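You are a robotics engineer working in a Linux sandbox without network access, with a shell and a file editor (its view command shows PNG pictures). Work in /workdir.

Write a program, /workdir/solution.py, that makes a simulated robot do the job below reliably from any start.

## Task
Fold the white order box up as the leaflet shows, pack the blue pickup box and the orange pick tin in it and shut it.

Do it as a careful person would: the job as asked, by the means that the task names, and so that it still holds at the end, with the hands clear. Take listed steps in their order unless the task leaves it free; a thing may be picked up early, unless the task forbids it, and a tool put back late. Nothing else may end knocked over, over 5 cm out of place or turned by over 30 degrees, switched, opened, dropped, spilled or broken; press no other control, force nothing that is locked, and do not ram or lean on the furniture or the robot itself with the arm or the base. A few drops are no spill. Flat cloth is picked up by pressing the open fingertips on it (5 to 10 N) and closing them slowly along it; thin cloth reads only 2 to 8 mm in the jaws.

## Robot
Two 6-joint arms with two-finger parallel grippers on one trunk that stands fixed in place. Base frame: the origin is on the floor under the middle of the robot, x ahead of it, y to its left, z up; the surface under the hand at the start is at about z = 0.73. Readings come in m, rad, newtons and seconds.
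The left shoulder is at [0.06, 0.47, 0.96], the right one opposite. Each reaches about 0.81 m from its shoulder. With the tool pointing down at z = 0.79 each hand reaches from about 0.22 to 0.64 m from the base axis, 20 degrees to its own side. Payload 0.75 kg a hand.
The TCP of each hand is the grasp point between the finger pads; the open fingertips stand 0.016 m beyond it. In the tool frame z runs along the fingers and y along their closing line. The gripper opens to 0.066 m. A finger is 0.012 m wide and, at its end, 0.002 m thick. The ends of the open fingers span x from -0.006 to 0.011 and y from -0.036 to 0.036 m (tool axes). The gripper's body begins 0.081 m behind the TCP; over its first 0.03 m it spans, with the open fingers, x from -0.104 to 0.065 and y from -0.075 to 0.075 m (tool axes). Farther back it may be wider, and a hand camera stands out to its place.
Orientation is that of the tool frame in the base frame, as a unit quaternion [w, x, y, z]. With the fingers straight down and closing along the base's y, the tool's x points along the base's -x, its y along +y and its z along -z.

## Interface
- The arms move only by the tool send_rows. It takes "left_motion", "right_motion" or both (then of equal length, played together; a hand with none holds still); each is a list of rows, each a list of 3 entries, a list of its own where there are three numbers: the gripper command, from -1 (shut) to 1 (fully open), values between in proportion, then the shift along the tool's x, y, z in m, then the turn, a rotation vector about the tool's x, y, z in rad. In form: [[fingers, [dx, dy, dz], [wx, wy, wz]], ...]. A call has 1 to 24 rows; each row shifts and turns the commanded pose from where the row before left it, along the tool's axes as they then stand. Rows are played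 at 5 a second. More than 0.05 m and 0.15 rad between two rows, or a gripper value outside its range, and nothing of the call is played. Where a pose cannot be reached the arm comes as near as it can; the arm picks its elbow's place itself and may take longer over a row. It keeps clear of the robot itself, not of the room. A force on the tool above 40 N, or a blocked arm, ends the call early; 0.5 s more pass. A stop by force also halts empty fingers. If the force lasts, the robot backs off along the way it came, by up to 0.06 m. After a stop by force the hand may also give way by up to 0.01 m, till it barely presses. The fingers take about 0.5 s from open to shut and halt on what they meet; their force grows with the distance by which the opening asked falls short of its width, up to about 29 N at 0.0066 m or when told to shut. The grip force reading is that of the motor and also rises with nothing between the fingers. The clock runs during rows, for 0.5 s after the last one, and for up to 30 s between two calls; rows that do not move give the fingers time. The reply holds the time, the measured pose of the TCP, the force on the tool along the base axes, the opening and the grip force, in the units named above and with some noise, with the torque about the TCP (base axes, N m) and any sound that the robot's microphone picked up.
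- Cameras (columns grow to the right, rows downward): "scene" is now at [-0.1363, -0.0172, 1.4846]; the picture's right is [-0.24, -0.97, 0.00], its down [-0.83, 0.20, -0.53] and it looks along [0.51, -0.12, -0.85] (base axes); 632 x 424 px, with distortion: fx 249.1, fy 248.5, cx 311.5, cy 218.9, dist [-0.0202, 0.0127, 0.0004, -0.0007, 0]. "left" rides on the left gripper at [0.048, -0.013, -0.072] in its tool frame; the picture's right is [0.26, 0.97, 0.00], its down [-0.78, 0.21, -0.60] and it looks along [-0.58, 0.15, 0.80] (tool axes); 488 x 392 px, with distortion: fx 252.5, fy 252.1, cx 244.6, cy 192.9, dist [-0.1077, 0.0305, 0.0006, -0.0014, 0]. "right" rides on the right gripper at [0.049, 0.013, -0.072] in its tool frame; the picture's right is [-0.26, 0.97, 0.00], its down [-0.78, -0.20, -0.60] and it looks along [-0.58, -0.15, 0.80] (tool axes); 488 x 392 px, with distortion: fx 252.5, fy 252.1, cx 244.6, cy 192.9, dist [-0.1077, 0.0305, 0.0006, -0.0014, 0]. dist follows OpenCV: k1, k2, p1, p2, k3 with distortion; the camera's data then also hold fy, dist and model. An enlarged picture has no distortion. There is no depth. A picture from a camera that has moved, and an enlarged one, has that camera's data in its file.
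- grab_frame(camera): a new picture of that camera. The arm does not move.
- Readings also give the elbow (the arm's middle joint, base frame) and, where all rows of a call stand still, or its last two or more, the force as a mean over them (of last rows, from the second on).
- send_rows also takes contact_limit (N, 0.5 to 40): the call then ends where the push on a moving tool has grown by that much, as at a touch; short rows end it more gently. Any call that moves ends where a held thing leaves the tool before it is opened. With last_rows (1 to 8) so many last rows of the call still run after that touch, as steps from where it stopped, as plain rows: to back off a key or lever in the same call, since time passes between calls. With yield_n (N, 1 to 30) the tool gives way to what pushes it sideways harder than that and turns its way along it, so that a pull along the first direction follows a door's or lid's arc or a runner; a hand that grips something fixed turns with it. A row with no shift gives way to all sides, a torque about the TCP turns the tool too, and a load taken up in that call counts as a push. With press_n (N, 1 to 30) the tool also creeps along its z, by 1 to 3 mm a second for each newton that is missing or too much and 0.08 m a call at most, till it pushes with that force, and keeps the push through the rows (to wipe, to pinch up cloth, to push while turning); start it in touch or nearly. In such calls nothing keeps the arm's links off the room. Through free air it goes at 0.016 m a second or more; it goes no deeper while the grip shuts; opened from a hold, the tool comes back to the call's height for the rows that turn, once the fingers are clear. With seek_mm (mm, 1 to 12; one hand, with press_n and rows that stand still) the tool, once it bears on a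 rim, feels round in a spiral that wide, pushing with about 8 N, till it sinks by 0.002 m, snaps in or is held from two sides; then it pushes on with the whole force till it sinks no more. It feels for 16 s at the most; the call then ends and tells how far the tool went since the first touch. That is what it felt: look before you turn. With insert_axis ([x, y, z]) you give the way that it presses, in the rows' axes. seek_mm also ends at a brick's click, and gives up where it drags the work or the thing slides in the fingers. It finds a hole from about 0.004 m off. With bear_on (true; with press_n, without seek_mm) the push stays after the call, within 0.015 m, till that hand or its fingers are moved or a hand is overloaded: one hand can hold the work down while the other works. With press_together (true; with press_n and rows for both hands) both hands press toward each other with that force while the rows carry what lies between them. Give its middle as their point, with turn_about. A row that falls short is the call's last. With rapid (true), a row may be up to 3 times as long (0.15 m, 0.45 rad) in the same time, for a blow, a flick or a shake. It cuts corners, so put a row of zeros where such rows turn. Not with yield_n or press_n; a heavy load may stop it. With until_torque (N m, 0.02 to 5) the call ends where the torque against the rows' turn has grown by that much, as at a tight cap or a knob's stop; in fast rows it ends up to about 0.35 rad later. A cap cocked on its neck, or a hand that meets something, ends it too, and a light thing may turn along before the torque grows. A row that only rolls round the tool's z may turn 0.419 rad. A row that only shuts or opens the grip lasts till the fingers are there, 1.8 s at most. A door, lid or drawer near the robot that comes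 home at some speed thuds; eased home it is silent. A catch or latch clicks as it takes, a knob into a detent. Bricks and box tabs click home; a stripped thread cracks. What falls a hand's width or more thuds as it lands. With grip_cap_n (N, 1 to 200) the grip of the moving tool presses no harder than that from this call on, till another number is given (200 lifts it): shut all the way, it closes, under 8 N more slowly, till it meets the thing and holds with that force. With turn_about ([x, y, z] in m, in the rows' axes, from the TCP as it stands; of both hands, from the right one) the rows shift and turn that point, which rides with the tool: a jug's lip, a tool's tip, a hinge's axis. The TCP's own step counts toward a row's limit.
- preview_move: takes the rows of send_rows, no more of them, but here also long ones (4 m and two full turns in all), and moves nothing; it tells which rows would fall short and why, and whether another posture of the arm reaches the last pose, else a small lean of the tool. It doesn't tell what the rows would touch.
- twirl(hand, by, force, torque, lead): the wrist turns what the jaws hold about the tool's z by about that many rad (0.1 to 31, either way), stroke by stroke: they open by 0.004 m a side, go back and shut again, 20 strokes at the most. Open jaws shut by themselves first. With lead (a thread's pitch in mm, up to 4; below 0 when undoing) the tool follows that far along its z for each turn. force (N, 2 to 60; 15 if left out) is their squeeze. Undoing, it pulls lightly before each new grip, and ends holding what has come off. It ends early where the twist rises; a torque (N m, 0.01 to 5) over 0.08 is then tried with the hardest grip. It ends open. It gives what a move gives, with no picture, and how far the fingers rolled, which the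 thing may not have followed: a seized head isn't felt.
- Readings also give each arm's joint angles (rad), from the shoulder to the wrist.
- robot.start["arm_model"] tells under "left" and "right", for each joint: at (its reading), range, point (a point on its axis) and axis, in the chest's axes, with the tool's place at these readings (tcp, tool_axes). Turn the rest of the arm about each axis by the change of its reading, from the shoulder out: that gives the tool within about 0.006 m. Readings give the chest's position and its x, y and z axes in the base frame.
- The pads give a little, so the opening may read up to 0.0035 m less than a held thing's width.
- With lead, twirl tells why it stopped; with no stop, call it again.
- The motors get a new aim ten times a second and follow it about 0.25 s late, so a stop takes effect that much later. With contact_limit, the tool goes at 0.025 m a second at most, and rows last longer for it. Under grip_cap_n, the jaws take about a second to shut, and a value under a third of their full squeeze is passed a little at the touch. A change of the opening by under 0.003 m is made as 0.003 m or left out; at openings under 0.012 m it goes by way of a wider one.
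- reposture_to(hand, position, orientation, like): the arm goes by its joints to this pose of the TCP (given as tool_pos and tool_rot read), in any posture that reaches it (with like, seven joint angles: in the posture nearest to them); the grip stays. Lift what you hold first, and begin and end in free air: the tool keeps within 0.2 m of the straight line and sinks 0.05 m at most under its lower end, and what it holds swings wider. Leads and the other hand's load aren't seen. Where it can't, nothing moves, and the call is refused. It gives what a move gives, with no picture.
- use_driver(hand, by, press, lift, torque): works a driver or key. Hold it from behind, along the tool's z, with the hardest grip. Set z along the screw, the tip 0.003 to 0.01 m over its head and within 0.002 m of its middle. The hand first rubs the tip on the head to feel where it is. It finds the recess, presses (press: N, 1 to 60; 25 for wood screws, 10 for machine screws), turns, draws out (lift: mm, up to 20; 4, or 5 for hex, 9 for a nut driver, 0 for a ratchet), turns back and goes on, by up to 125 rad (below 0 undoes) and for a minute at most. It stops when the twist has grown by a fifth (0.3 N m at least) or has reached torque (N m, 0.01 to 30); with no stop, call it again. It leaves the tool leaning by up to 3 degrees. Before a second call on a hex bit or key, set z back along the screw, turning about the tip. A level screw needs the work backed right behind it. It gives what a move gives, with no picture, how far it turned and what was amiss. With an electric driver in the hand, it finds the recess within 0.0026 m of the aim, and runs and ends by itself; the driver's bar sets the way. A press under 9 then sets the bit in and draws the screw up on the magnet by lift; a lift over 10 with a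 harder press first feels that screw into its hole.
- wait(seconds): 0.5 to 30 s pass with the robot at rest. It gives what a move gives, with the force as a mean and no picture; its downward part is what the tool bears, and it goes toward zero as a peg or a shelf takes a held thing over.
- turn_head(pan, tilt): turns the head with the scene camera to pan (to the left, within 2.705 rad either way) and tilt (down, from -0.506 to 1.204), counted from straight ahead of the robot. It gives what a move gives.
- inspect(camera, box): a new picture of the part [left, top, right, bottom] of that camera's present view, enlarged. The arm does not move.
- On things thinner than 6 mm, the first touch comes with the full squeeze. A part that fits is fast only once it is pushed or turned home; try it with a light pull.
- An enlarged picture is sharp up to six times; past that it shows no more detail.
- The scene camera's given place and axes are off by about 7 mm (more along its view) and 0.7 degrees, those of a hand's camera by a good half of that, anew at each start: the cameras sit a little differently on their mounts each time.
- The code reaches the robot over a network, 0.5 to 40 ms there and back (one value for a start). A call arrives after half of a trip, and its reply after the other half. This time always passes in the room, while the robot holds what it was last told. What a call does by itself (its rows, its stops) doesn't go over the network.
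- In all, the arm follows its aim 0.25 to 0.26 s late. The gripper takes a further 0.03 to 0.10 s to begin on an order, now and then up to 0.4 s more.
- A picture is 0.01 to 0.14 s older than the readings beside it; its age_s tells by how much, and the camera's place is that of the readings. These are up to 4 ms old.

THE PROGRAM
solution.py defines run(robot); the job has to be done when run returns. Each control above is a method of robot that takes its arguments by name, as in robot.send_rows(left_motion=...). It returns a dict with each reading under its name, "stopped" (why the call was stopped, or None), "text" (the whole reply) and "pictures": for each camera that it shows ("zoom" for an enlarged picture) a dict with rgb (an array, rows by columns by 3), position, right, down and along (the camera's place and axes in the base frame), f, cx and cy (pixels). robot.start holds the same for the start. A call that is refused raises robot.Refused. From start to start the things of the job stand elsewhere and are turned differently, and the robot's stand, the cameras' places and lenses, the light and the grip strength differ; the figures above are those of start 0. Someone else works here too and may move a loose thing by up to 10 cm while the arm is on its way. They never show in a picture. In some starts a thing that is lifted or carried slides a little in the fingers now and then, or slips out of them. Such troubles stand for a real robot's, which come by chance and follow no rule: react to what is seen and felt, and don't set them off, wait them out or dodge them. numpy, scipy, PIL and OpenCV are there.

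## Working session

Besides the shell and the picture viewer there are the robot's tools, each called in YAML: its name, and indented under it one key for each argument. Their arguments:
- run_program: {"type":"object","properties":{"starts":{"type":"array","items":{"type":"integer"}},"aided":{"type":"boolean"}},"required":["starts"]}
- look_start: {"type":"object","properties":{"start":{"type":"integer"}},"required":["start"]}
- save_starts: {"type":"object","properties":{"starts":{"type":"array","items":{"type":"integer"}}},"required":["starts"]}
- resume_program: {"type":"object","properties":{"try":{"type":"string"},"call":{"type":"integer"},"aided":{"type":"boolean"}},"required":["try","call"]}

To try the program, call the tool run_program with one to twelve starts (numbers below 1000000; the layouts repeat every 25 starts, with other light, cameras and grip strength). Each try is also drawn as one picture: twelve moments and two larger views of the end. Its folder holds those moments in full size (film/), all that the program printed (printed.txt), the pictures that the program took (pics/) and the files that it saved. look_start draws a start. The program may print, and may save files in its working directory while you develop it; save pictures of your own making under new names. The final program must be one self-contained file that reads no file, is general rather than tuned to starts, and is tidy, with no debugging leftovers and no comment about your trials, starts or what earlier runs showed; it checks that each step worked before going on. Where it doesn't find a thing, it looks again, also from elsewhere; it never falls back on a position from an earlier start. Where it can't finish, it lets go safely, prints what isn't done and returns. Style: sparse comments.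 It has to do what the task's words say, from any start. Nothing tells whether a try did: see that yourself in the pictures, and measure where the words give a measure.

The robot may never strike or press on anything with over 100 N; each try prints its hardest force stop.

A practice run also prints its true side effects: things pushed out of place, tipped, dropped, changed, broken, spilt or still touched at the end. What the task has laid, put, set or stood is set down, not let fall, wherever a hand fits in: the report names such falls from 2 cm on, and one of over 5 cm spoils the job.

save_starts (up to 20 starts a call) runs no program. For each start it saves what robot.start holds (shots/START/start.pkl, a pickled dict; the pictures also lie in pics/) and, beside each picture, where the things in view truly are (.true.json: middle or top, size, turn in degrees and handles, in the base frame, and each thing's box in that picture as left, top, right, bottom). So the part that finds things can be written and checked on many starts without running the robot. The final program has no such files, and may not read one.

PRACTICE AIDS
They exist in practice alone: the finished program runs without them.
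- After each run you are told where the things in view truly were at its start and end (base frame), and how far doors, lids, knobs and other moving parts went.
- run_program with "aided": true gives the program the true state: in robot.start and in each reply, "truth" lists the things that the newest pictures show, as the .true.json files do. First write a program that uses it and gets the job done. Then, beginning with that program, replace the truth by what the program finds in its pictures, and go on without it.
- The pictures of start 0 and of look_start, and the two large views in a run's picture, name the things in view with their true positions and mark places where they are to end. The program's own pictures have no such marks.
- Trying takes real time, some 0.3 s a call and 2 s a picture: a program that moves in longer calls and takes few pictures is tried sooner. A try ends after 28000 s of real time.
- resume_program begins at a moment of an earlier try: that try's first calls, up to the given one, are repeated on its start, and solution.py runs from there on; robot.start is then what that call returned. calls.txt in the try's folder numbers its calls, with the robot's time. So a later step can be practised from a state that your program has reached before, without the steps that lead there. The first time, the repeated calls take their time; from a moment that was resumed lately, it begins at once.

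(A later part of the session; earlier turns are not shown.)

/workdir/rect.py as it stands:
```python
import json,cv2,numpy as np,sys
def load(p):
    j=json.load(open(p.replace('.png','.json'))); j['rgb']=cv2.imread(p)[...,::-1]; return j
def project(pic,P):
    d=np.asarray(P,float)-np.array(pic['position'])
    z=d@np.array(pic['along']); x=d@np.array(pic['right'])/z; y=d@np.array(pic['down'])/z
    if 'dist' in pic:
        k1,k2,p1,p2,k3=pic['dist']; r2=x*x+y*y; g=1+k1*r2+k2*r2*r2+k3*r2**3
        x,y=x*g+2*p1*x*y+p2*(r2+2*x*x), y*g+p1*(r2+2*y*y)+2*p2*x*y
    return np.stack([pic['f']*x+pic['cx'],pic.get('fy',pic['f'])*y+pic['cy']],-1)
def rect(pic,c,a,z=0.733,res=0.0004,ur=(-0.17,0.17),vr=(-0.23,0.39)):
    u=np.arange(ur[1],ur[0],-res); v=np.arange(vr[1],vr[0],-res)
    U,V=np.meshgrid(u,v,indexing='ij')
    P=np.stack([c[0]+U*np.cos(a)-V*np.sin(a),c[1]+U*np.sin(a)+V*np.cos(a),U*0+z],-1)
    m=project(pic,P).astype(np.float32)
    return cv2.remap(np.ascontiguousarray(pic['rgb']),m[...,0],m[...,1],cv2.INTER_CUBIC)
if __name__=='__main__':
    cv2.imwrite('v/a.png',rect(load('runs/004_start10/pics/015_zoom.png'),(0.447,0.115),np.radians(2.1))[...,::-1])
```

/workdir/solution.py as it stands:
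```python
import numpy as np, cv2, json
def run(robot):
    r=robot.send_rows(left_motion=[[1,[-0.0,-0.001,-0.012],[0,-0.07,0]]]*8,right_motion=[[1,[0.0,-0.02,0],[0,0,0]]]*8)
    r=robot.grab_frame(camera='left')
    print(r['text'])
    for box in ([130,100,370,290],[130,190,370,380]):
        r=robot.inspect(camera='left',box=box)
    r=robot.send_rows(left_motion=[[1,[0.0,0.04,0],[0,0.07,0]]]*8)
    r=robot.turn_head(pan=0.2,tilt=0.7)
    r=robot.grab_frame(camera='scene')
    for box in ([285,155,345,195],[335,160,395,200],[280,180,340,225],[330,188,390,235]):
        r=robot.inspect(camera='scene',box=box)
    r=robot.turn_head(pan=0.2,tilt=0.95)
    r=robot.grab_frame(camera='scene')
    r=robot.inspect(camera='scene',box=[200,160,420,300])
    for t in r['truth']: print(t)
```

View /workdir/v/a.png

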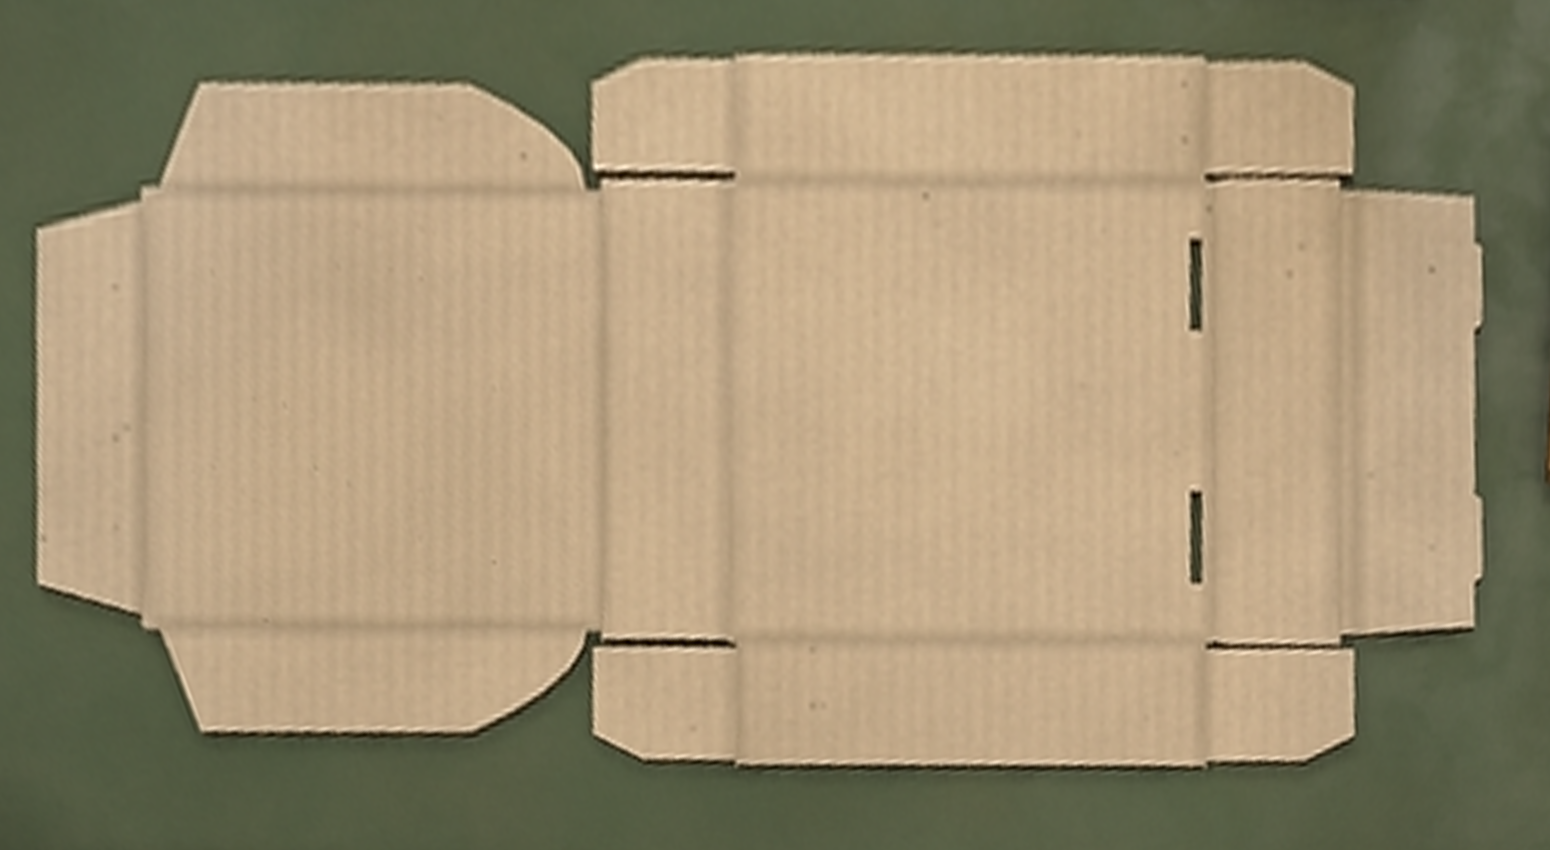

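```bash
cd /workdir; python3 -c "
import json, numpy as np
from collections import defaultdict
acc=defaultdict(list)
for s in range(25):
  T={}
  for c in ['scene','left','right']:
    for x in json.load(open(f'shots/{s}/pics/000_{c}.true.json'))['things']: T[x['name']]=x
  b=T['white order box inside']; c=np.array(b['top']); c[2]=0.73
  l=np.array(T['white order box back wall']['centre'])-np.array(T['white order box front wall']['centre'])
  a=np.arctan2(-l[0],l[1])
  R=np.array([[np.cos(a),-np.sin(a),0],[np.sin(a),np.cos(a),0],[0,0,1]])
  for n,x in T.items():
    if 'pivot' in x:
      acc[n].append(np.r_[(np.array(x['centre'])-c)@R,(np.array(x['pivot'])-c)@R, (np.array(x.get('handles',[c])[0])-c)@R])
  acc['white order box centre'].append((np.array(T['white order box']['centre'])-c)@R)
  if 'order board' in T: print(s, np.round(np.degrees(a),1), c[:2], np.round((np.array(T['order board']['centre'])-c)@R,3)[:2], round(T['order board']['yaw']-np.degrees(a)), end=' | ')
np.set_printoptions(precision=1,suppress=True,linewidth=200)
print()
for n,v in acc.items(): print(n[16:],len(v),np.mean(v,0)*1000)
"; MUJOCO_GL=osmesa python3 -c "
import mujoco
m=mujoco.MjModel.from_xml_string('<mujoco><worldbody><geom size=\"1\"/></worldbody></mujoco>')
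r=mujoco.Renderer(m); print('ok osmesa')" 2>&1 | tail -1;  MUJOCO_GL=egl python3 -c "
import mujoco
m=mujoco.MjModel.from_xml_string('<mujoco><worldbody><geom size=\"1\"/></worldbody></mujoco>')
r=mujoco.Renderer(m); print('ok egl')" 2>&1 | tail -1
```

```text
0 34.1 [0.429 0.11 ] [-0.167 -0.288] 145 | 1 32.9 [0.329 0.039] [-0.042 -0.376] 13 | 2 -11.1 [0.448 0.054] [ 0.082 -0.338] 13 | 3 -2.8 [0.342 0.04 ] [ 0.021 -0.35 ] -42 | 5 -9.2 [0.375 0.095] [ 0.065 -0.34 ] 127 | 6 -17.2 [0.339 0.093] [ 0.098 -0.334] -122 | 7 -2.1 [0.397 0.141] [ 0.13  -0.401] 16 | 8 13.1 [0.32  0.138] [ 0.024 -0.399] -147 | 9 -7.8 [0.465 0.085] [ 0.163 -0.323] -145 | 10 1.9 [0.447 0.115] [ 0.042 -0.332] 176 | 12 20.1 [0.404 0.081] [-0.034 -0.362] 100 | 13 -17.2 [0.443 0.043] [ 0.076 -0.377] -8 | 14 -6.6 [0.416 0.071] [ 0.091 -0.351] 25 | 15 -5.6 [0.453 0.129] [-0.007 -0.344] 152 | 17 9.7 [0.387 0.03 ] [ 0.024 -0.356] 27 | 18 -21.2 [0.375 0.109] [ 0.215 -0.281] -99 | 19 12.3 [0.341 0.063] [-0.024 -0.366] -41 | 20 -0.0 [0.379 0.023] [ 0.042 -0.315] -5 | 21 9.2 [0.407 0.058] [ 0.015 -0.342] 59 | 22 -15.5 [0.468 0.08 ] [ 0.053 -0.404] 77 | 23 14.5 [0.407 0.108] [-0.009 -0.356] 123 | 24 6.4 [0.432 0.081] [ 0.077 -0.336] 125 | 
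back wall 25 [ -0.1 120.    1.   -0.1  94.9   1.    0.    0.    0. ]
left side 25 [-116.7   -1.8    1.   -91.6   -1.9    1.     0.     0.     0. ]
left back ear 23 [-116.6  119.4    1.  -117.4   91.4    1.  -106.7  141.     1. ]
right side 25 [116.6  -1.7   1.   91.3  -1.7   1.    0.    0.    0. ]
right back ear 21 [116.3 119.5   1.  117.1  91.4   1.  112.1 140.9   1. ]
front wall 25 [  -0.1 -123.6    1.    -0.1  -98.3    1.     0.     0.     0. ]
lid 19 [ -0.2 236.6   1.   -0.2 144.8   1.    0.    0.    0. ]
left front ear 24 [-116.7 -124.2    1.  -117.3  -95.     1.  -106.5 -147.1    1. ]
wall top 25 [  -0.1 -151.9    1.    -0.2 -148.3    1.     0.     0.     0. ]
left lid wing 13 [-106.9  239.6    1.   -87.2  236.4    1.  -121.3  251.1    1. ]
right front ear 24 [ 116.4 -124.2    1.   117.1  -95.     1.   112.2 -146.9    1. ]
centre 25 [-0.2 -1.8  1. ]
inner wall 23 [  -0.  -179.8    1.     0.1 -155.2    1.    -0.1 -196.5    1. ]
right lid wing 3 [107.1 239.9   1.   87.3 236.2   1.  121.3 251.3   1. ]
AttributeError: 'NoneType' object has no attribute 'glGetError'
AttributeError: 'NoneType' object has no attribute 'eglQueryString'
```

```bash
cd /workdir
mkdir -p dev; cat > dev/base.py <<'E'
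import numpy as np, cv2, json
from scipy.spatial.transform import Rotation as Rot
np.set_printoptions(precision=4, suppress=True, linewidth=200)
Z = np.array([0, 0, 1.0])
def unit(v):
    v = np.asarray(v, float); return v / np.linalg.norm(v)
def quat_mat(q): return Rot.from_quat([q[1], q[2], q[3], q[0]]).as_matrix()
def rotv(v): return Rot.from_rotvec(np.asarray(v, float)).as_matrix()
def logr(R): return Rot.from_matrix(R).as_rotvec()
def frame(z, x):
    z = unit(z); x = unit(np.asarray(x, float) - np.dot(x, z) * z)
    return np.column_stack([x, np.cross(z, x), z])
DOWN = frame([0, 0, -1], [-1, 0, 0])
class Bot:
    def __init__(s, robot):
        s.robot = robot; s.r = robot.start
        s.cmd = {h: s.meas(h) for h in ('left', 'right')}
        s.g = {h: 1.0 for h in ('left', 'right')}
    def meas(s, h): return np.array(s.r[h + '_tool_pos']), quat_mat(s.r[h + '_tool_rot'])
    def rows(s, h, way, step, turn):
        p, R = s.cmd[h]; out = []
        for q, Q, g in way:
            n = max(1, int(np.ceil(max(np.linalg.norm(q - p) / step, np.linalg.norm(logr(R.T @ Q)) / turn))))
            w = logr(R.T @ Q)
            out += [(p + (q - p) * (i + 1) / n, R @ rotv(w * (i + 1) / n), g) for i in range(n)]
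            p, R = q, Q
        return out
    def go(s, left=None, right=None, step=0.03, turn=0.14, **kw):
        P = {h: s.rows(h, [(np.asarray(a, float), b, c) for a, b, c in w], step, turn) for h, w in (('left', left), ('right', right)) if w}
        n = max(len(v) for v in P.values())
        for h in P: P[h] += [P[h][-1]] * (n - len(P[h]))
        for i in range(0, n, 24):
            args = {}
            for h in P:
                p, R = s.cmd[h]; rows = []
                for q, Q, g in P[h][i:i + 24]:
                    rows.append([float(g), (R.T @ (q - p)).tolist(), logr(R.T @ Q).tolist()]); p, R = q, Q
                s.cmd[h] = (p, R); s.g[h] = g; args[h + '_motion'] = rows
            s.r = s.robot.send_rows(**args, **kw)
            if s.r['stopped']: print('STOP', s.r['stopped']); break
        return s.r
    def show(s, h, tag=''):
        p, R = s.meas(h); q, Q = s.cmd[h]
        print(tag, h[0], 'p', p, 'err', ((p - q) * 1000).round(1), np.degrees(logr(R @ Q.T)).round(1), 'F', s.r[h + '_wrist_force'], 'o', s.r[h + '_opening'])
    def truth(s): return {t['name'].replace('white order box ', ''): t for t in s.r.get('truth', [])}
E
cat > dev/e1.py <<'E'
def run(robot):
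    b = Bot(robot); h='left'
    for i in range(3):
        b.go(left=[(*b.cmd[h], 1)]); b.show(h, 'zero')
    b.go(left=[([0.42, 0.15, 0.80], DOWN, -1)]); b.show(h,'move')
    for i in range(3):
        b.go(left=[(*b.cmd[h], -1)]); b.show(h, 'zero')
    for z in (0.77,0.76,0.755,0.75,0.745,0.74,0.735,0.73,0.725,0.72,0.73,0.74,0.75,0.76,0.77):
        b.go(left=[([0.42, 0.15, z], DOWN, -1)]); b.show(h,z)
    print(b.r['text'])
    b.go(left=[([0.42, 0.15, 0.72], DOWN, -1)],contact_limit=5,step=0.005); b.show(h,'cl'); print(b.r['text'][:300])
    b.go(left=[(*b.cmd[h], -1)]); b.show(h, 'zero')
    b.go(left=[(b.cmd[h][0]+[0,0,0.04],DOWN, -1)]); b.show(h, 'up')
    robot.grab_frame(camera='left')
E
cat dev/base.py dev/e1.py > solution.py
```

```text
(no output)
```

run_program:
  starts: [10]

```text
start 10: the program ran to its end; ended at 22 s after 26 calls; force stops 0; side effects: none; picture: runs/005_start10/film.png
truly, at the start (base frame, m): white order box middle [0.447, 0.113, 0.731], turned 2.0 degrees; blue pickup box middle [0.499, -0.257, 0.749], turned -179.0 degrees; white order box inside top [0.447, 0.115, 0.733], turned 2.0 degrees; orange pick tin middle [0.501, -0.17, 0.747], turned 173.0 degrees; white order box left side middle [0.33, 0.109, 0.731], turned to 0.0 degrees (shut 90.0, open 0.0); white order box inner wall middle [0.453, -0.065, 0.731], turned to 0.0 degrees (shut 90.0, open 0.0); order board middle [0.5, -0.215, 0.734], turned 178.0 degrees; white order box wall top middle [0.452, -0.037, 0.731], turned to -0.0 degrees (shut 90.0, open 0.0); white order box left front ear middle [0.335, -0.013, 0.731], turned to -0.0 degrees (shut 90.0, open 0.0); white order box left back ear middle [0.326, 0.23, 0.731], turned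 to 0.0 degrees (shut 90.0, open 0.0); white order box front wall middle [0.451, -0.009, 0.731], turned to -0.0 degrees (shut 90.0, open 0.0); white order box back wall middle [0.443, 0.235, 0.731], turned to -0.0 degrees (shut 90.0, open 0.0); white order box right front ear middle [0.568, -0.005, 0.731], turned to -0.0 degrees (shut 90.0, open 0.0); white order box left lid wing middle [0.332, 0.351, 0.731], turned to 0.0 degrees (shut 90.0, open 0.0); white order box right side middle [0.564, 0.117, 0.731], turned to 0.0 degrees (shut 90.0, open 0.0); white order box lid middle [0.438, 0.351, 0.731], turned to 0.0 degrees (shut 90.0, open 0.0)
truly, at the end (base frame, m): white order box middle [0.448, 0.112, 0.732], turned 2.0 degrees; blue pickup box middle [0.499, -0.257, 0.749], turned -179.0 degrees; white order box inside top [0.448, 0.113, 0.733], turned 2.0 degrees; orange pick tin middle [0.501, -0.17, 0.747], turned 173.0 degrees; white order box back wall middle [0.444, 0.233, 0.731], turned to -0.0 degrees (shut 90.0, open 0.0); white order box left side middle [0.331, 0.108, 0.732], turned to 0.0 degrees (shut 90.0, open 0.0); white order box left back ear middle [0.327, 0.229, 0.732], turned to 0.0 degrees (shut 90.0, open 0.0); white order box right side middle [0.565, 0.116, 0.732], turned to 0.0 degrees (shut 90.0, open 0.0); white order box right back ear middle [0.56, 0.237, 0.732], turned to 0.0 degrees (shut 90.0, open 0.0); white order box front wall middle [0.452, -0.01, 0.732], turned to 0.0 degrees (shut 90.0, open 0.0); white order box left front ear middle [0.336, -0.015, 0.732], turned to 0.0 degrees (shut 90.0, open 0.0); white order box wall top middle [0.453, -0.038, 0.732], turned to -0.0 degrees (shut 90.0, open 0.0); white order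 box lid middle [0.44, 0.35, 0.731], turned to 0.0 degrees (shut 90.0, open 0.0); white order box left lid wing middle [0.333, 0.35, 0.732], turned to 0.0 degrees (shut 90.0, open 0.0); white order box right front ear middle [0.568, -0.007, 0.732], turned to 0.0 degrees (shut 90.0, open 0.0); white order box inner wall middle [0.454, -0.066, 0.732], turned to -0.0 degrees (shut 90.0, open 0.0)
truly, parts that move: white order box left side turns from 90 (shut) to 0 (open) degrees: 0 at the start, 0 to 0 on the way, 0 at the end; white order box inner wall turns from 90 (shut) to 0 (open) degrees: 0 at the start, 0 to 0 on the way, -0 at the end; white order box wall top turns from 90 (shut) to 0 (open) degrees: -0 at the start, -0 to -0 on the way, -0 at the end; white order box left front ear turns from 90 (shut) to 0 (open) degrees: -0 at the start, -0 to -0 on the way, 0 at the end; white order box left back ear turns from 90 (shut) to 0 (open) degrees: 0 at the start, 0 to 0 on the way, 0 at the end; white order box front wall turns from 90 (shut) to 0 (open) degrees: -0 at the start, -0 to -0 on the way, 0 at the end; white order box back wall turns from 90 (shut) to 0 (open) degrees: -0 at the start, -0 to -0 on the way, -0 at the end; white order box right front ear turns from 90 (shut) to 0 (open) degrees: -0 at the start, -0 to -0 on the way, 0 at the end
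0.7483] err [ 0.6 -1.7  8.3] [-0.5 -0.1 -0. ] F [-6.7, 4.3, 10.3] o 0.0
0.735 l p [0.4211 0.1477 0.7481] err [ 1.1 -2.3 13.1] [-0.6 -0.2 -0. ] F [-9.9, 7.3, 17.1] o 0.0
0.73 l p [0.4228 0.1467 0.7481] err [ 2.8 -3.3 18.1] [-0.8 -0.5 -0. ] F [-10.9, 10.2, 22.1] o 0.0
0.725 l p [0.4246 0.145  0.7482] err [ 4.6 -5.  23.2] [-1.3 -0.8  0.1] F [-12.7, 10.7, 29.3] o 0.0
0.72 l p [0.4258 0.1436 0.7481] err [ 5.8 -6.4 28.1] [-1.5 -1.1  0.1] F [-14.0, 12.1, 32.0] o 0.0
0.73 l p [0.4258 0.1435 0.7482] err [ 5.8 -6.5 18.2] [-1.5 -1.1  0.1] F [-8.1, 6.8, 19.9] o 0.0
0.74 l p [0.4256 0.1435 0.7483] err [ 5.6 -6.5  8.3] [-1.4 -1.   0.1] F [3.1, -2.3, 5.7] o 0.0
0.75 l p [0.4219 0.1468 0.7484] err [ 1.9 -3.2 -1.6] [-0.5  0.   0.1] F [9.0, -7.9, -2.2] o 0.0
0.76 l p [0.4194 0.149  0.752 ] err [-0.6 -1.  -8. ] [0.1 0.7 0.1] F [8.8, -8.3, -5.5] o 0.0
0.77 l p [0.4188 0.1494 0.7626] err [-1.2 -0.6 -7.4] [0.2 0.8 0.1] F [6.8, -5.9, -5.8] o 0.0
time_s: 17.7
left_tool_pos: [0.4188, 0.1494, 0.7626]
left_tool_rot: [-0.007, -0.001, 1.0, 0.002]
left_wrist_force: [6.8, -5.9, -5.8]
left_torque: [-0.1, -0.05, 0.01]
left_opening: 0.0
left_grasp_force: 25.5
left_joint angles: [0.726, 0.731, 0.0, 1.489, 0.01, 0.935, 0.721]
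left_elbow: [0.243, 0.3079, 1.1439]
right_tool_pos: [0.3893, -0.1486, 0.97]
right_tool_rot: [-0.009, -0.001, 1.0, -0.008]
right_wrist_force: [0.3, 0.0, -0.4]
right_torque: [-0.03, 0.01, -0.02]
right_opening: 0.066
right_grasp_force: 0.0
right_joint angles: [0.773, 0.386, 0.0, 1.337, 0.002, 1.442, 0.768]
right_elbow: [0.1801, -0.3531, 1.2152]
left joints allow a turn about the tool's z of: [3.665, -2.269]
chest position: [-0.0001, 0.0002, 0.96]
chest axes: [[1.0, 0.0, 0.0], [0.0, 1.0, 0.0], [0.0, 0.0, 1.0]]
head pan, tilt: [0.133, 1.042]
STOP stopped in row 8 (left hand): the force on the tool changed by as much as was asked; the commanded pose now lies on the row's line, as far along as the tool got
cl l p [0.4221 0.1469 0.7484] err [ 2.1 -3.1 28.4] [-0.7 -0.2  0.1] F [7.1, -5.5, 0.2] o 0.0
time_s: 19.9
left_tool_pos: [0.4221, 0.1469, 0.7484]
left_tool_rot: [0.002, -0.001, 1.0, -0.006]
left_wrist_force: [7.1, -5.5, 0.2]
left_torque: [0.04, 0.12, -0.03]
left_opening: 0.0
left_grasp_force: 25.6
left_joint angles: [0.726, 0.761, 0.0, 1.489, 0.009, 0.883, 0.721]
left_elbow: [0.2471, 0.3041
zero l p [0.4207 0.1481 0.7484] err [ 0.7 -1.9 28.4] [-0.3  0.3  0.1] F [-1.6, 0.6, -0.1] o 0.0
up l p [0.418  0.1502 0.7794] err [-2.   0.2 19.4] [0.3 0.9 0. ] F [6.2, -4.9, -4.9] o 0.0
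```

```bash
cd /workdir; head -14 runs/005_start10/printed.txt
```

```text
zero l p [0.3327 0.1185 0.988 ] err [-0.5  0.9 -0.2] [ 0.2  0.1 -0. ] F [-6.0, 5.8, -2.4] o 0.066
zero l p [0.3328 0.1184 0.9881] err [-0.4  0.8 -0.1] [ 0.2  0.1 -0. ] F [-5.2, 5.7, -2.1] o 0.066
zero l p [0.3328 0.1184 0.9881] err [-0.4  0.8 -0.1] [ 0.2  0.1 -0. ] F [-3.7, 5.2, -1.1] o 0.066
move l p [0.4195 0.1487 0.8054] err [-0.5 -1.3  5.4] [-0.3  0.  -0.1] F [-4.4, 2.6, 2.3] o 0.0
zero l p [0.4201 0.1483 0.8048] err [ 0.1 -1.7  4.8] [-0.5 -0.1 -0.1] F [-6.1, 3.3, 2.6] o 0.0
zero l p [0.4202 0.1484 0.8047] err [ 0.2 -1.6  4.7] [-0.5 -0.1 -0.1] F [-6.7, 3.5, 2.6] o 0.0
zero l p [0.4202 0.1484 0.8047] err [ 0.2 -1.6  4.7] [-0.5 -0.1 -0.1] F [-6.4, 3.5, 2.2] o 0.0
0.77 l p [0.4222 0.1468 0.7763] err [ 2.2 -3.2  6.3] [-0.7 -0.3 -0. ] F [1.5, -1.8, 2.7] o 0.0
0.76 l p [0.422  0.1468 0.7663] err [ 2.  -3.2  6.3] [-0.8 -0.5 -0. ] F [1.0, -1.4, 2.9] o 0.0
0.755 l p [0.4215 0.1471 0.761 ] err [ 1.5 -2.9  6. ] [-0.7 -0.3 -0. ] F [-0.4, -0.9, 4.6] o 0.0
0.75 l p [0.4209 0.148  0.7541] err [ 0.9 -2.   4.1] [-0.5 -0.1 -0. ] F [-3.0, 2.3, 4.1] o 0.0
0.745 l p [0.4202 0.1485 0.7484] err [ 0.2 -1.5  3.4] [-0.3 -0.  -0. ] F [-5.4, 3.8, 4.0] o 0.0
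0.74 l p [0.4206 0.1483 0.7483] err [ 0.6 -1.7  8.3] [-0.5 -0.1 -0. ] F [-6.7, 4.3, 10.3] o 0.0
0.735 l p [0.4211 0.1477 0.7481] err [ 1.1 -2.3 13.1] [-0.6 -0.2 -0. ] F [-9.9, 7.3, 17.1] o 0.0
```

View /workdir/runs/005_start10/pics/026_left.png

```text
The path /workdir/runs/005_start10/pics/026_left.png does not exist. Please provide a valid path.
```

```bash
cd /workdir; cat >> dev/base.py <<'E'
def project(pic, P):
    d = np.asarray(P, float) - np.array(pic['position'])
    z = d @ np.array(pic['along']); x = d @ np.array(pic['right']) / z; y = d @ np.array(pic['down']) / z
    if 'dist' in pic:
        k1, k2, p1, p2, k3 = pic['dist']; r2 = x * x + y * y; g = 1 + k1 * r2 + k2 * r2 * r2 + k3 * r2 ** 3
        x, y = x * g + 2 * p1 * x * y + p2 * (r2 + 2 * x * x), y * g + p1 * (r2 + 2 * y * y) + 2 * p2 * x * y
    return np.stack([pic['f'] * x + pic['cx'], pic.get('fy', pic['f']) * y + pic['cy']], -1)
def zoom(b, P, half):
    pic = b.scene
    c = project(pic, P); w = half * pic['f'] / np.dot(np.asarray(P) - pic['position'], pic['along'])
    r = b.robot.inspect(camera='scene', box=[int(c[0] - w), int(c[1] - w * 0.67), int(c[0] + w), int(c[1] + w * 0.67)])
    if 'truth' in r: b.r['truth'] = r['truth']
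    return r['pictures']['zoom']
E
cat > dev/e2.py <<'E'
import pickle
def run(robot):
    b = Bot(robot); b.scene = robot.start['pictures']['scene']; log=[]
    cam = b.scene['position']
    P = np.array([0.36, 0.0, 1.0]); d = unit(P - cam)
    z = unit(np.array([0, -1, 0]) - d * d[1] * -1)
    b.go(right=[([0.35,-0.4,0.97],DOWN,1)])
    shots=[]
    for x, g in ((-d, 1), (np.cross(z, -d), -1),(d,-1)):
        R = frame(z, x)
        b.go(left=[(P, R, g)]); b.go(left=[(P, R, g)]); b.show('left')
        shots.append((zoom(b, P - 0.09 * z, 0.17), b.meas('left')))
    b.go(left=[([0.35,0.2,0.95],DOWN,1)])
    rng = np.random.default_rng(0)
    for i in range(60):
        W = {}
        for h, s in (('left', 1), ('right', -1)):
            if i % 6 == 0:
                p = np.array([rng.uniform(0.33, 0.5), s * rng.uniform(0.17, 0.3), rng.uniform(0.83, 0.9)])
                R = rotv(rng.uniform(-0.4, 0.4, 3)) @ DOWN
            else:
                k = rng.choice([0.003, 0.01, 0.02])
                p = b.cmd[h][0] + rng.uniform(-k, k, 3); R = rotv(rng.uniform(-k, k, 3) * 3) @ b.cmd[h][1]
            W[h] = [(p, R, 1)] * (1 + i % 2 * 2)
        b.go(**W)
        log.append(({k: v for k, v in b.r.items() if k not in ('pictures', 'text')}, dict(b.cmd)))
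    pickle.dump((log, shots, robot.start), open('log.pkl', 'wb'))
E
cat dev/base.py dev/e2.py > solution.py
```

```text
(no output)
```

run_program:
  starts: [10]

```text
start 10: the program ran to its end; ended at 84 s after 71 calls; force stops 0; side effects: none; picture: runs/006_start10/film.png
truly, at the start (base frame, m): white order box middle [0.447, 0.113, 0.731], turned 2.0 degrees; blue pickup box middle [0.499, -0.257, 0.749], turned -179.0 degrees; white order box inside top [0.447, 0.115, 0.733], turned 2.0 degrees; orange pick tin middle [0.501, -0.17, 0.747], turned 173.0 degrees; white order box left side middle [0.33, 0.109, 0.731], turned to 0.0 degrees (shut 90.0, open 0.0); white order box inner wall middle [0.453, -0.065, 0.731], turned to 0.0 degrees (shut 90.0, open 0.0); order board middle [0.5, -0.215, 0.734], turned 178.0 degrees; white order box wall top middle [0.452, -0.037, 0.731], turned to -0.0 degrees (shut 90.0, open 0.0); white order box left front ear middle [0.335, -0.013, 0.731], turned to -0.0 degrees (shut 90.0, open 0.0); white order box left back ear middle [0.326, 0.23, 0.731], turned to 0.0 degrees (shut 90.0, open 0.0); white order box front wall middle [0.451, -0.009, 0.731], turned to -0.0 degrees (shut 90.0, open 0.0); white order box back wall middle [0.443, 0.235, 0.731], turned to -0.0 degrees (shut 90.0, open 0.0); white order box right front ear middle [0.568, -0.005, 0.731], turned to -0.0 degrees (shut 90.0, open 0.0); white order box left lid wing middle [0.332, 0.351, 0.731], turned to 0.0 degrees (shut 90.0, open 0.0); white order box right side middle [0.564, 0.117, 0.731], turned to 0.0 degrees (shut 90.0, open 0.0); white order box lid middle [0.438, 0.351, 0.731], turned to 0.0 degrees (shut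 90.0, open 0.0)
truly, at the end (base frame, m): white order box middle [0.447, 0.113, 0.731], turned 2.0 degrees; blue pickup box middle [0.499, -0.257, 0.749], turned -179.0 degrees; white order box inside top [0.447, 0.115, 0.733], turned 2.0 degrees; orange pick tin middle [0.501, -0.17, 0.747], turned 173.0 degrees; white order box back wall middle [0.443, 0.235, 0.731], turned to -0.0 degrees (shut 90.0, open 0.0); order board middle [0.5, -0.215, 0.734], turned 178.0 degrees; white order box lid middle [0.438, 0.351, 0.731], turned to 0.0 degrees (shut 90.0, open 0.0); white order box left back ear middle [0.326, 0.23, 0.731], turned to 0.0 degrees (shut 90.0, open 0.0); white order box right back ear middle [0.559, 0.238, 0.731], turned to 0.0 degrees (shut 90.0, open 0.0); white order box left lid wing middle [0.332, 0.351, 0.731], turned to 0.0 degrees (shut 90.0, open 0.0); white order box right lid wing middle [0.545, 0.358, 0.731], turned to 0.0 degrees (shut 90.0, open 0.0); white order box left side middle [0.33, 0.109, 0.731], turned to 0.0 degrees (shut 90.0, open 0.0); white order box right side middle [0.564, 0.117, 0.731], turned to 0.0 degrees (shut 90.0, open 0.0); white order box inner wall middle [0.453, -0.065, 0.731], turned to 0.0 degrees (shut 90.0, open 0.0); white order box lid flap middle [0.434, 0.463, 0.731], turned to 0.0 degrees (shut 90.0, open 0.0); white order box wall top middle [0.452, -0.037, 0.731], turned to -0.0 degrees (shut 90.0, open 0.0)
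truly, parts that move: white order box left side turns from 90 (shut) to 0 (open) degrees: 0 at the start, 0 to 0 on the way, 0 at the end; white order box inner wall turns from 90 (shut) to 0 (open) degrees: 0 at the start, 0 to 0 on the way, 0 at the end; white order box wall top turns from 90 (shut) to 0 (open) degrees: -0 at the start, -0 to -0 on the way, -0 at the end; white order box left front ear turns from 90 (shut) to 0 (open) degrees: -0 at the start, -0 to -0 on the way, -0 at the end; white order box left back ear turns from 90 (shut) to 0 (open) degrees: 0 at the start, 0 to 0 on the way, 0 at the end; white order box front wall turns from 90 (shut) to 0 (open) degrees: -0 at the start, -0 to -0 on the way, -0 at the end; white order box back wall turns from 90 (shut) to 0 (open) degrees: -0 at the start, -0 to -0 on the way, -0 at the end; white order box right front ear turns from 90 (shut) to 0 (open) degrees: -0 at the start, -0 to -0 on the way, -0 at the end
 l p [ 0.3625 -0.0001  1.0049] err [ 2.5 -0.1  4.9] [-0.  -0.4  0.1] F [1.7, -1.2, 4.1] o 0.066
 l p [0.3614 0.0004 1.0029] err [1.4 0.4 2.9] [-0.1  0.2  0.1] F [0.4, 1.7, 1.6] o 0.0
 l p [0.3614 0.0005 1.0024] err [1.4 0.5 2.4] [ 0.1 11.5  0. ] F [-1.1, 2.5, 2.2] o 0.0
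```

```bash
cd /workdir; cat > dev/a2.py <<'E'
import pickle,sys; sys.path.insert(0,'dev')
from base import *
log,shots,start=pickle.load(open('runs/006_start10/log.pkl','rb'))
out=[]
for k,(pic,(p,R)) in enumerate(shots[:2]):
    res=0.0004
    zz=np.arange(-0.24,0.04,res); ww=np.arange(-0.125,0.125,res)
    W,ZZ=np.meshgrid(ww,zz,indexing='ij')
    ax=R[:,1] if k==0 else R[:,0]
    m=project(pic,p+W[...,None]*ax+ZZ[...,None]*R[:,2]).astype(np.float32)
    im=cv2.remap(np.ascontiguousarray(pic['rgb']),m[...,0],m[...,1],cv2.INTER_CUBIC)
    im=(255*(im/255.)**0.55).astype(np.uint8)
    for z in np.arange(-0.24,0.04,0.02):
        x=int((z+0.24)/res); cv2.line(im,(x,0),(x,12),(255,0,0)); cv2.putText(im,str(round(z*1000)),(x-12,24),0,0.4,(255,255,0))
    for w in np.arange(-0.12,0.125,0.02):
        y=int((w+0.125)/res); cv2.line(im,(im.shape[1]-12,y),(im.shape[1],y),(255,0,0)); cv2.putText(im,str(round(w*1000)),(im.shape[1]-45,y+4),0,0.4,(255,255,0))
    out.append(im)
cv2.imwrite('v/a.png',np.hstack(out)[...,::-1])
E
python3 dev/a2.py
```

```text
(no output)
```

View /workdir/v/a.png

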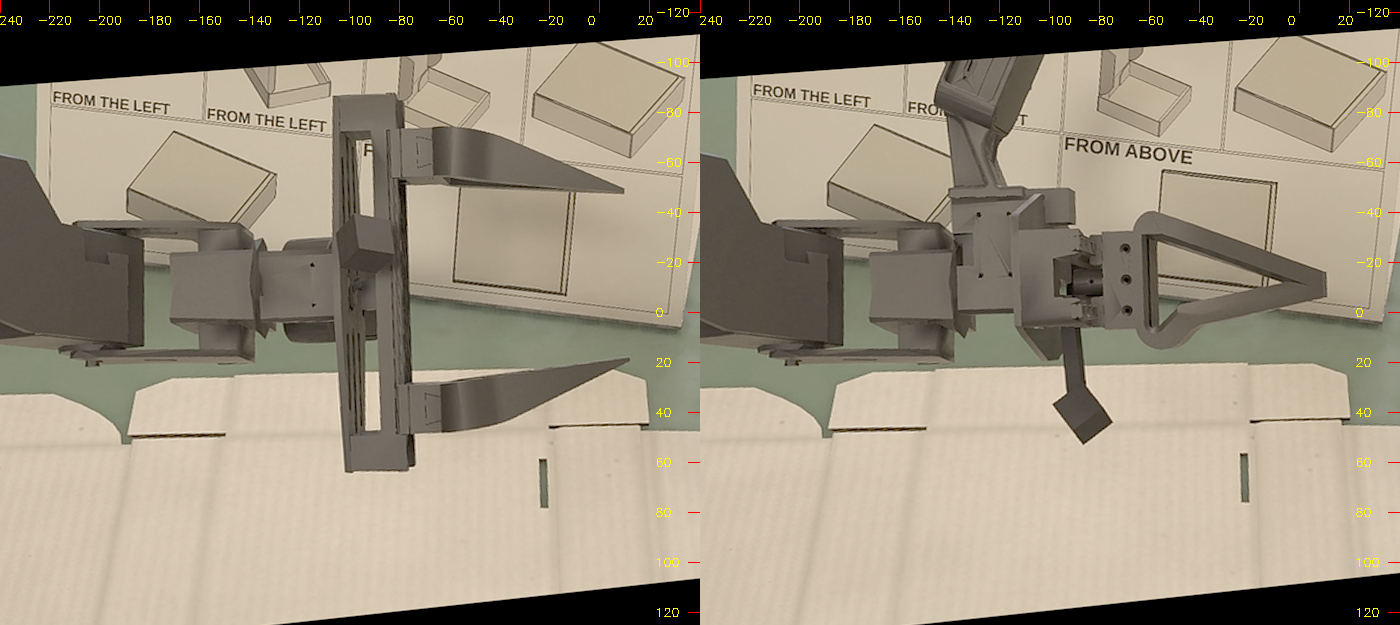

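```bash
cd /workdir; cat > dev/kin.py <<'E'
from base import *
IDX=[0,1,3,4,5,6]
class Chain:
    def __init__(s, start, h):
        m = start['arm_model'][h]
        s.at = np.array(m['at'])[IDX]; s.lim = np.array(m['range'])[IDX]
        s.pt = np.array(m['point'])[IDX]; s.ax = np.array([unit(m['axis'][i]) for i in IDX])
        s.tcp = np.array(m['tcp']); s.R0 = Rot.from_matrix(np.array(m['tool_axes']).T).as_matrix()
        s.org = np.array(start['chest position']); s.C = np.array(start['chest axes']).T
    def fk(s, q):
        R, t = s.C, s.org; pts = []; axs = []
        for i in range(6):
            pts.append(R @ s.pt[i] + t); axs.append(R @ s.ax[i])
            R = R @ rotv(s.ax[i] * (q[i] - s.at[i])); t = pts[-1] - R @ s.pt[i]
        p = R @ s.tcp + t; axs = np.array(axs); pts = np.array(pts)
        return p, R @ s.R0, np.vstack([np.cross(axs, p - pts).T, axs.T]), pts
    def ik(s, p, R, q):
        q = np.array(q, float)
        for _ in range(40):
            a, A, J, _ = s.fk(q); e = np.r_[p - a, logr(R @ A.T)]
            if np.abs(e).max() < 1e-5: break
            d = np.linalg.solve(J.T @ J + 1e-5 * np.eye(6), J.T @ e)
            q = np.clip(q + d * min(1, 0.4 / np.abs(d).max()), s.lim[:, 0], s.lim[:, 1])
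        return q, np.linalg.norm(e[:3]) + 0.2 * np.linalg.norm(e[3:])
E
cat > dev/a3.py <<'E'
import pickle,sys; sys.path.insert(0,'dev')
from kin import *
log,shots,start=pickle.load(open('runs/006_start10/log.pkl','rb'))
for h in ('left','right'):
    c=Chain(start,h); D=[];T=[];E=[];M=[];last=None
    for r,cmd in log:
        q=np.array(r[h+'_joint angles'])[IDX]
        p,R,J,_=c.fk(q); E.append(np.r_[p-r[h+'_tool_pos'],logr(R@quat_mat(r[h+'_tool_rot']).T)])
        qm,_=c.ik(np.array(r[h+'_tool_pos']),quat_mat(r[h+'_tool_rot']),q)
        qc,e=c.ik(*cmd[h],q)
        M.append(qc-(last if last is not None else qc)); last=qc
        D.append(qc-qm); T.append(-J.T@np.r_[r[h+'_wrist_force'],r[h+'_torque']])
    D,T,E,M=map(np.array,(D,T,E,M))
    print(h,'fk err',np.abs(E).max(0))
    for j in range(6):
        k=np.polyfit(D[:,j],T[:,j],1); big=np.abs(M[:,j])>0.02
        print(j,'kp',k.round(2),'res',np.std(T[:,j]-np.polyval(k,D[:,j])).round(3),'pos',D[big&(M[:,j]>0),j].mean().round(4),D[big&(M[:,j]>0),j].std().round(4),'neg',D[big&(M[:,j]<0),j].mean().round(4),D[big&(M[:,j]<0),j].std().round(4), 'tau',T[big&(M[:,j]>0),j].mean().round(2),T[big&(M[:,j]<0),j].mean().round(2))
    if h=='left':
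        for i in range(18): print((M[i]*1000).round(0),(D[i]*1000).round(1),T[i].round(2))
E
python3 dev/a3.py
```

```text
left fk err [0.0006 0.0007 0.0006 0.0027 0.0027 0.0028]
0 kp [13.94 -0.18] res 0.606 pos 0.0147 0.0087 neg 0.007 0.0092 tau 0.02 -0.12
1 kp [17.77  0.47] res 0.821 pos -0.0567 0.0088 neg -0.0732 0.0148 tau -0.88 -0.26
2 kp [106.86  -3.4 ] res 2.124 pos 0.04 0.0145 neg 0.0114 0.0137 tau 3.16 -3.55
3 kp [1.14 0.09] res 0.213 pos -0.0889 0.0478 neg -0.1028 0.0315 tau -0.07 0.01
4 kp [-60.38  -8.8 ] res 1.611 pos -0.1314 0.0193 neg -0.1536 0.0189 tau -2.07 2.21
5 kp [-0.02 -0.02] res 0.09 pos 0.044 0.0352 neg 0.0477 0.0746 tau 0.08 -0.09
[0. 0. 0. 0. 0. 0.] [  -2.9  -43.9   -5.3  -49.  -146.3  -37.6] [-1.34 -0.56 -3.3   0.42 -2.17 -0.03]
[  7. -10.  39. -16. -18.  -4.] [   3.5  -53.8   14.1  -55.7 -151.3  -31.7] [ 0.98  0.83  1.87 -0.36  0.89 -0.13]
[-53.  31. -89. -44. 100.  -2.] [  -1.9  -47.    -7.5  -51.7 -135.5  -29.6] [-1.44 -0.63 -3.23  0.18 -2.   -0.08]
[ 1. -2.  6. -1. -6. -3.] [  -1.4  -52.4    5.1  -51.6 -148.9  -31.9] [-0.42  0.5  -1.22 -0.05 -1.25 -0.14]
[  1.   8. -10.   8.  -3.   1.] [  -0.3  -44.5   -3.6  -44.3 -141.5  -28. ] [-0.62  0.41 -2.13  0.28 -1.82 -0.05]
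[ 19. -31. -15.   3. -18.  29.] [   8.9  -76.2    4.9  -50.1 -141.8  -25. ] [ 0.93 -1.89  0.26  0.6   1.09  0.14]
[  66.   39. -171. -688.  182.   81.] [  13.6  -61.4   17.9 -107.7 -124.1   66.3] [ 0.6  -0.94 -3.95 -0.05 -2.53 -0.17]
[ -7.  16. -16.  -1.  12.  -0.] [   6.7  -65.3   20.5  -99.9 -127.1   71.8] [ 0.06 -0.68 -2.98 -0.26 -1.95 -0.13]
[  -6.   86. -162.   27.  105.  -91.] [   0.7  -68.8   14.1  -86.2 -119.4   50.6] [-0.25 -1.26 -4.05 -0.27 -2.72 -0.09]
[  0.   5. -18.   6.   6.  -4.] [   1.3  -71.1   18.6  -89.8 -121.    52. ] [-0.57 -1.85 -4.51 -0.38 -2.81 -0.07]
[ 2. -3.  5. -5.  1. -0.] [   3.3  -75.2   25.9  -93.4 -123.4   53.5] [-0.52 -0.4  -1.83 -0.45 -1.29 -0.09]
[  5.   9. -14.  -9.   3.  14.] [   9.   -73.7   22.1  -91.7 -123.6   63.5] [ 0.77 -1.5  -4.25  0.12 -2.76  0.11]
[ -53. -369.  559.  539.  -79. -566.] [   2.6  -83.3   57.4  -52.  -170.6  -22.9] [ 0.85 -0.2   3.37 -0.3   2.56 -0.09]
[-60.  60. -79.   8.  95. -62.] [   6.3  -60.    27.2  -53.4 -156.4  -22.7] [-1.06 -0.39 -3.02  0.32 -1.7  -0.11]
[  20.   98. -107.  -19.   42.    2.] [  12.2  -59.9   14.5  -61.9 -145.5  -15.3] [-0.91 -1.06 -3.56  0.37 -1.85 -0.11]
[-63. -65. 121.  63. -27. -52.] [   3.2  -85.6   35.3  -42.6 -151.3  -27.6] [ 1.06 -0.24  3.17 -0.19  2.21 -0.08]
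[ 41.  47. -99. -29.   5.  50.] [  11.3  -65.    22.1  -58.1 -152.7  -11.6] [-1.19 -0.21 -2.87  0.13 -1.79  0.09]
[-30.  -4.  32.  17. -51. -38.] [   0.7  -69.6   32.5  -43.9 -152.5  -31.4] [ 0.26  0.56  0.85 -0.04  0.18 -0.08]
right fk err [0.0006 0.0008 0.0006 0.0028 0.003  0.0028]
0 kp [48.41 -0.1 ] res 0.479 pos 0.0051 0.0015 neg -0.0029 0.002 tau 0.24 0.08
1 kp [ 5.04 -0.12] res 0.885 pos 0.0055 0.0042 neg -0.0191 0.0071 tau -0.2 0.06
2 kp [230.6   -0.18] res 1.579 pos 0.0122 0.0067 neg -0.0079 0.0061 tau 2.99 -3.13
3 kp [-3.56 -0.01] res 0.242 pos -0.0052 0.0026 neg -0.0076 0.0039 tau -0.24 0.17
4 kp [-95.45   0.22] res 1.682 pos 0.0024 0.0057 neg -0.0059 0.0038 tau -1.11 1.42
5 kp [ 7.7  -0.01] res 0.061 pos 0.0072 0.0056 neg -0.0012 0.003 tau 0.07 -0.06
```

```bash
cd /workdir; cat > dev/a4.py <<'E'
import pickle,sys; sys.path.insert(0,'dev')
from kin import *
import json
ims=[]
for s in range(25):
    d=pickle.load(open(f'shots/{s}/start.pkl','rb')); pic=d['pictures']['scene']
    res=0.0035
    X,Y=np.meshgrid(np.arange(0.95,0.05,-res),np.arange(0.68,-0.58,-res),indexing='ij')
    m=project(pic,np.stack([X,Y,X*0+0.73],-1)).astype(np.float32)
    im=cv2.remap(pic['rgb'],m[...,0],m[...,1],cv2.INTER_LINEAR)
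    for x in (0.2,0.4,0.6,0.8):
        for y in (-0.4,-0.2,0,0.2,0.4): cv2.circle(im,(int((0.68-y)/res),int((0.95-x)/res)),2 if y else 3,(255,0,255),-1)
    cv2.putText(im,str(s),(5,20),0,0.7,(255,255,0),2); ims.append(im)
cv2.imwrite('v/all.png',np.vstack([np.hstack(ims[i*5:i*5+5]) for i in range(5)])[...,::-1])
d=pickle.load(open(f'shots/0/start.pkl','rb')); pic=d['pictures']['scene']
for px in ((380/2.5,681/2.5),(985/2.5,554/2.5),(1418/2.5,878/2.5),(140/2.5,735/2.5)):
    v=pic['along']+(px[0]-pic['cx'])/pic['f']*pic['right']+(px[1]-pic['cy'])/pic['f']*pic['down']
    print([pic['position']+v*(z-pic['position'][2])/v[2] for z in (0.83,0.8)])
E
python3 dev/a4.py
```

```text
[array([0.1927, 0.3503, 0.83  ]), array([0.2078, 0.3672, 0.8   ])]
[array([ 0.187 , -0.3564,  0.83  ]), array([ 0.2018, -0.372 ,  0.8   ])]
[array([-0.2357, -0.605 ,  0.83  ]), array([-0.2403, -0.632 ,  0.8   ])]
[array([0.1906, 0.5879, 0.83  ]), array([0.2055, 0.6157, 0.8   ])]
```

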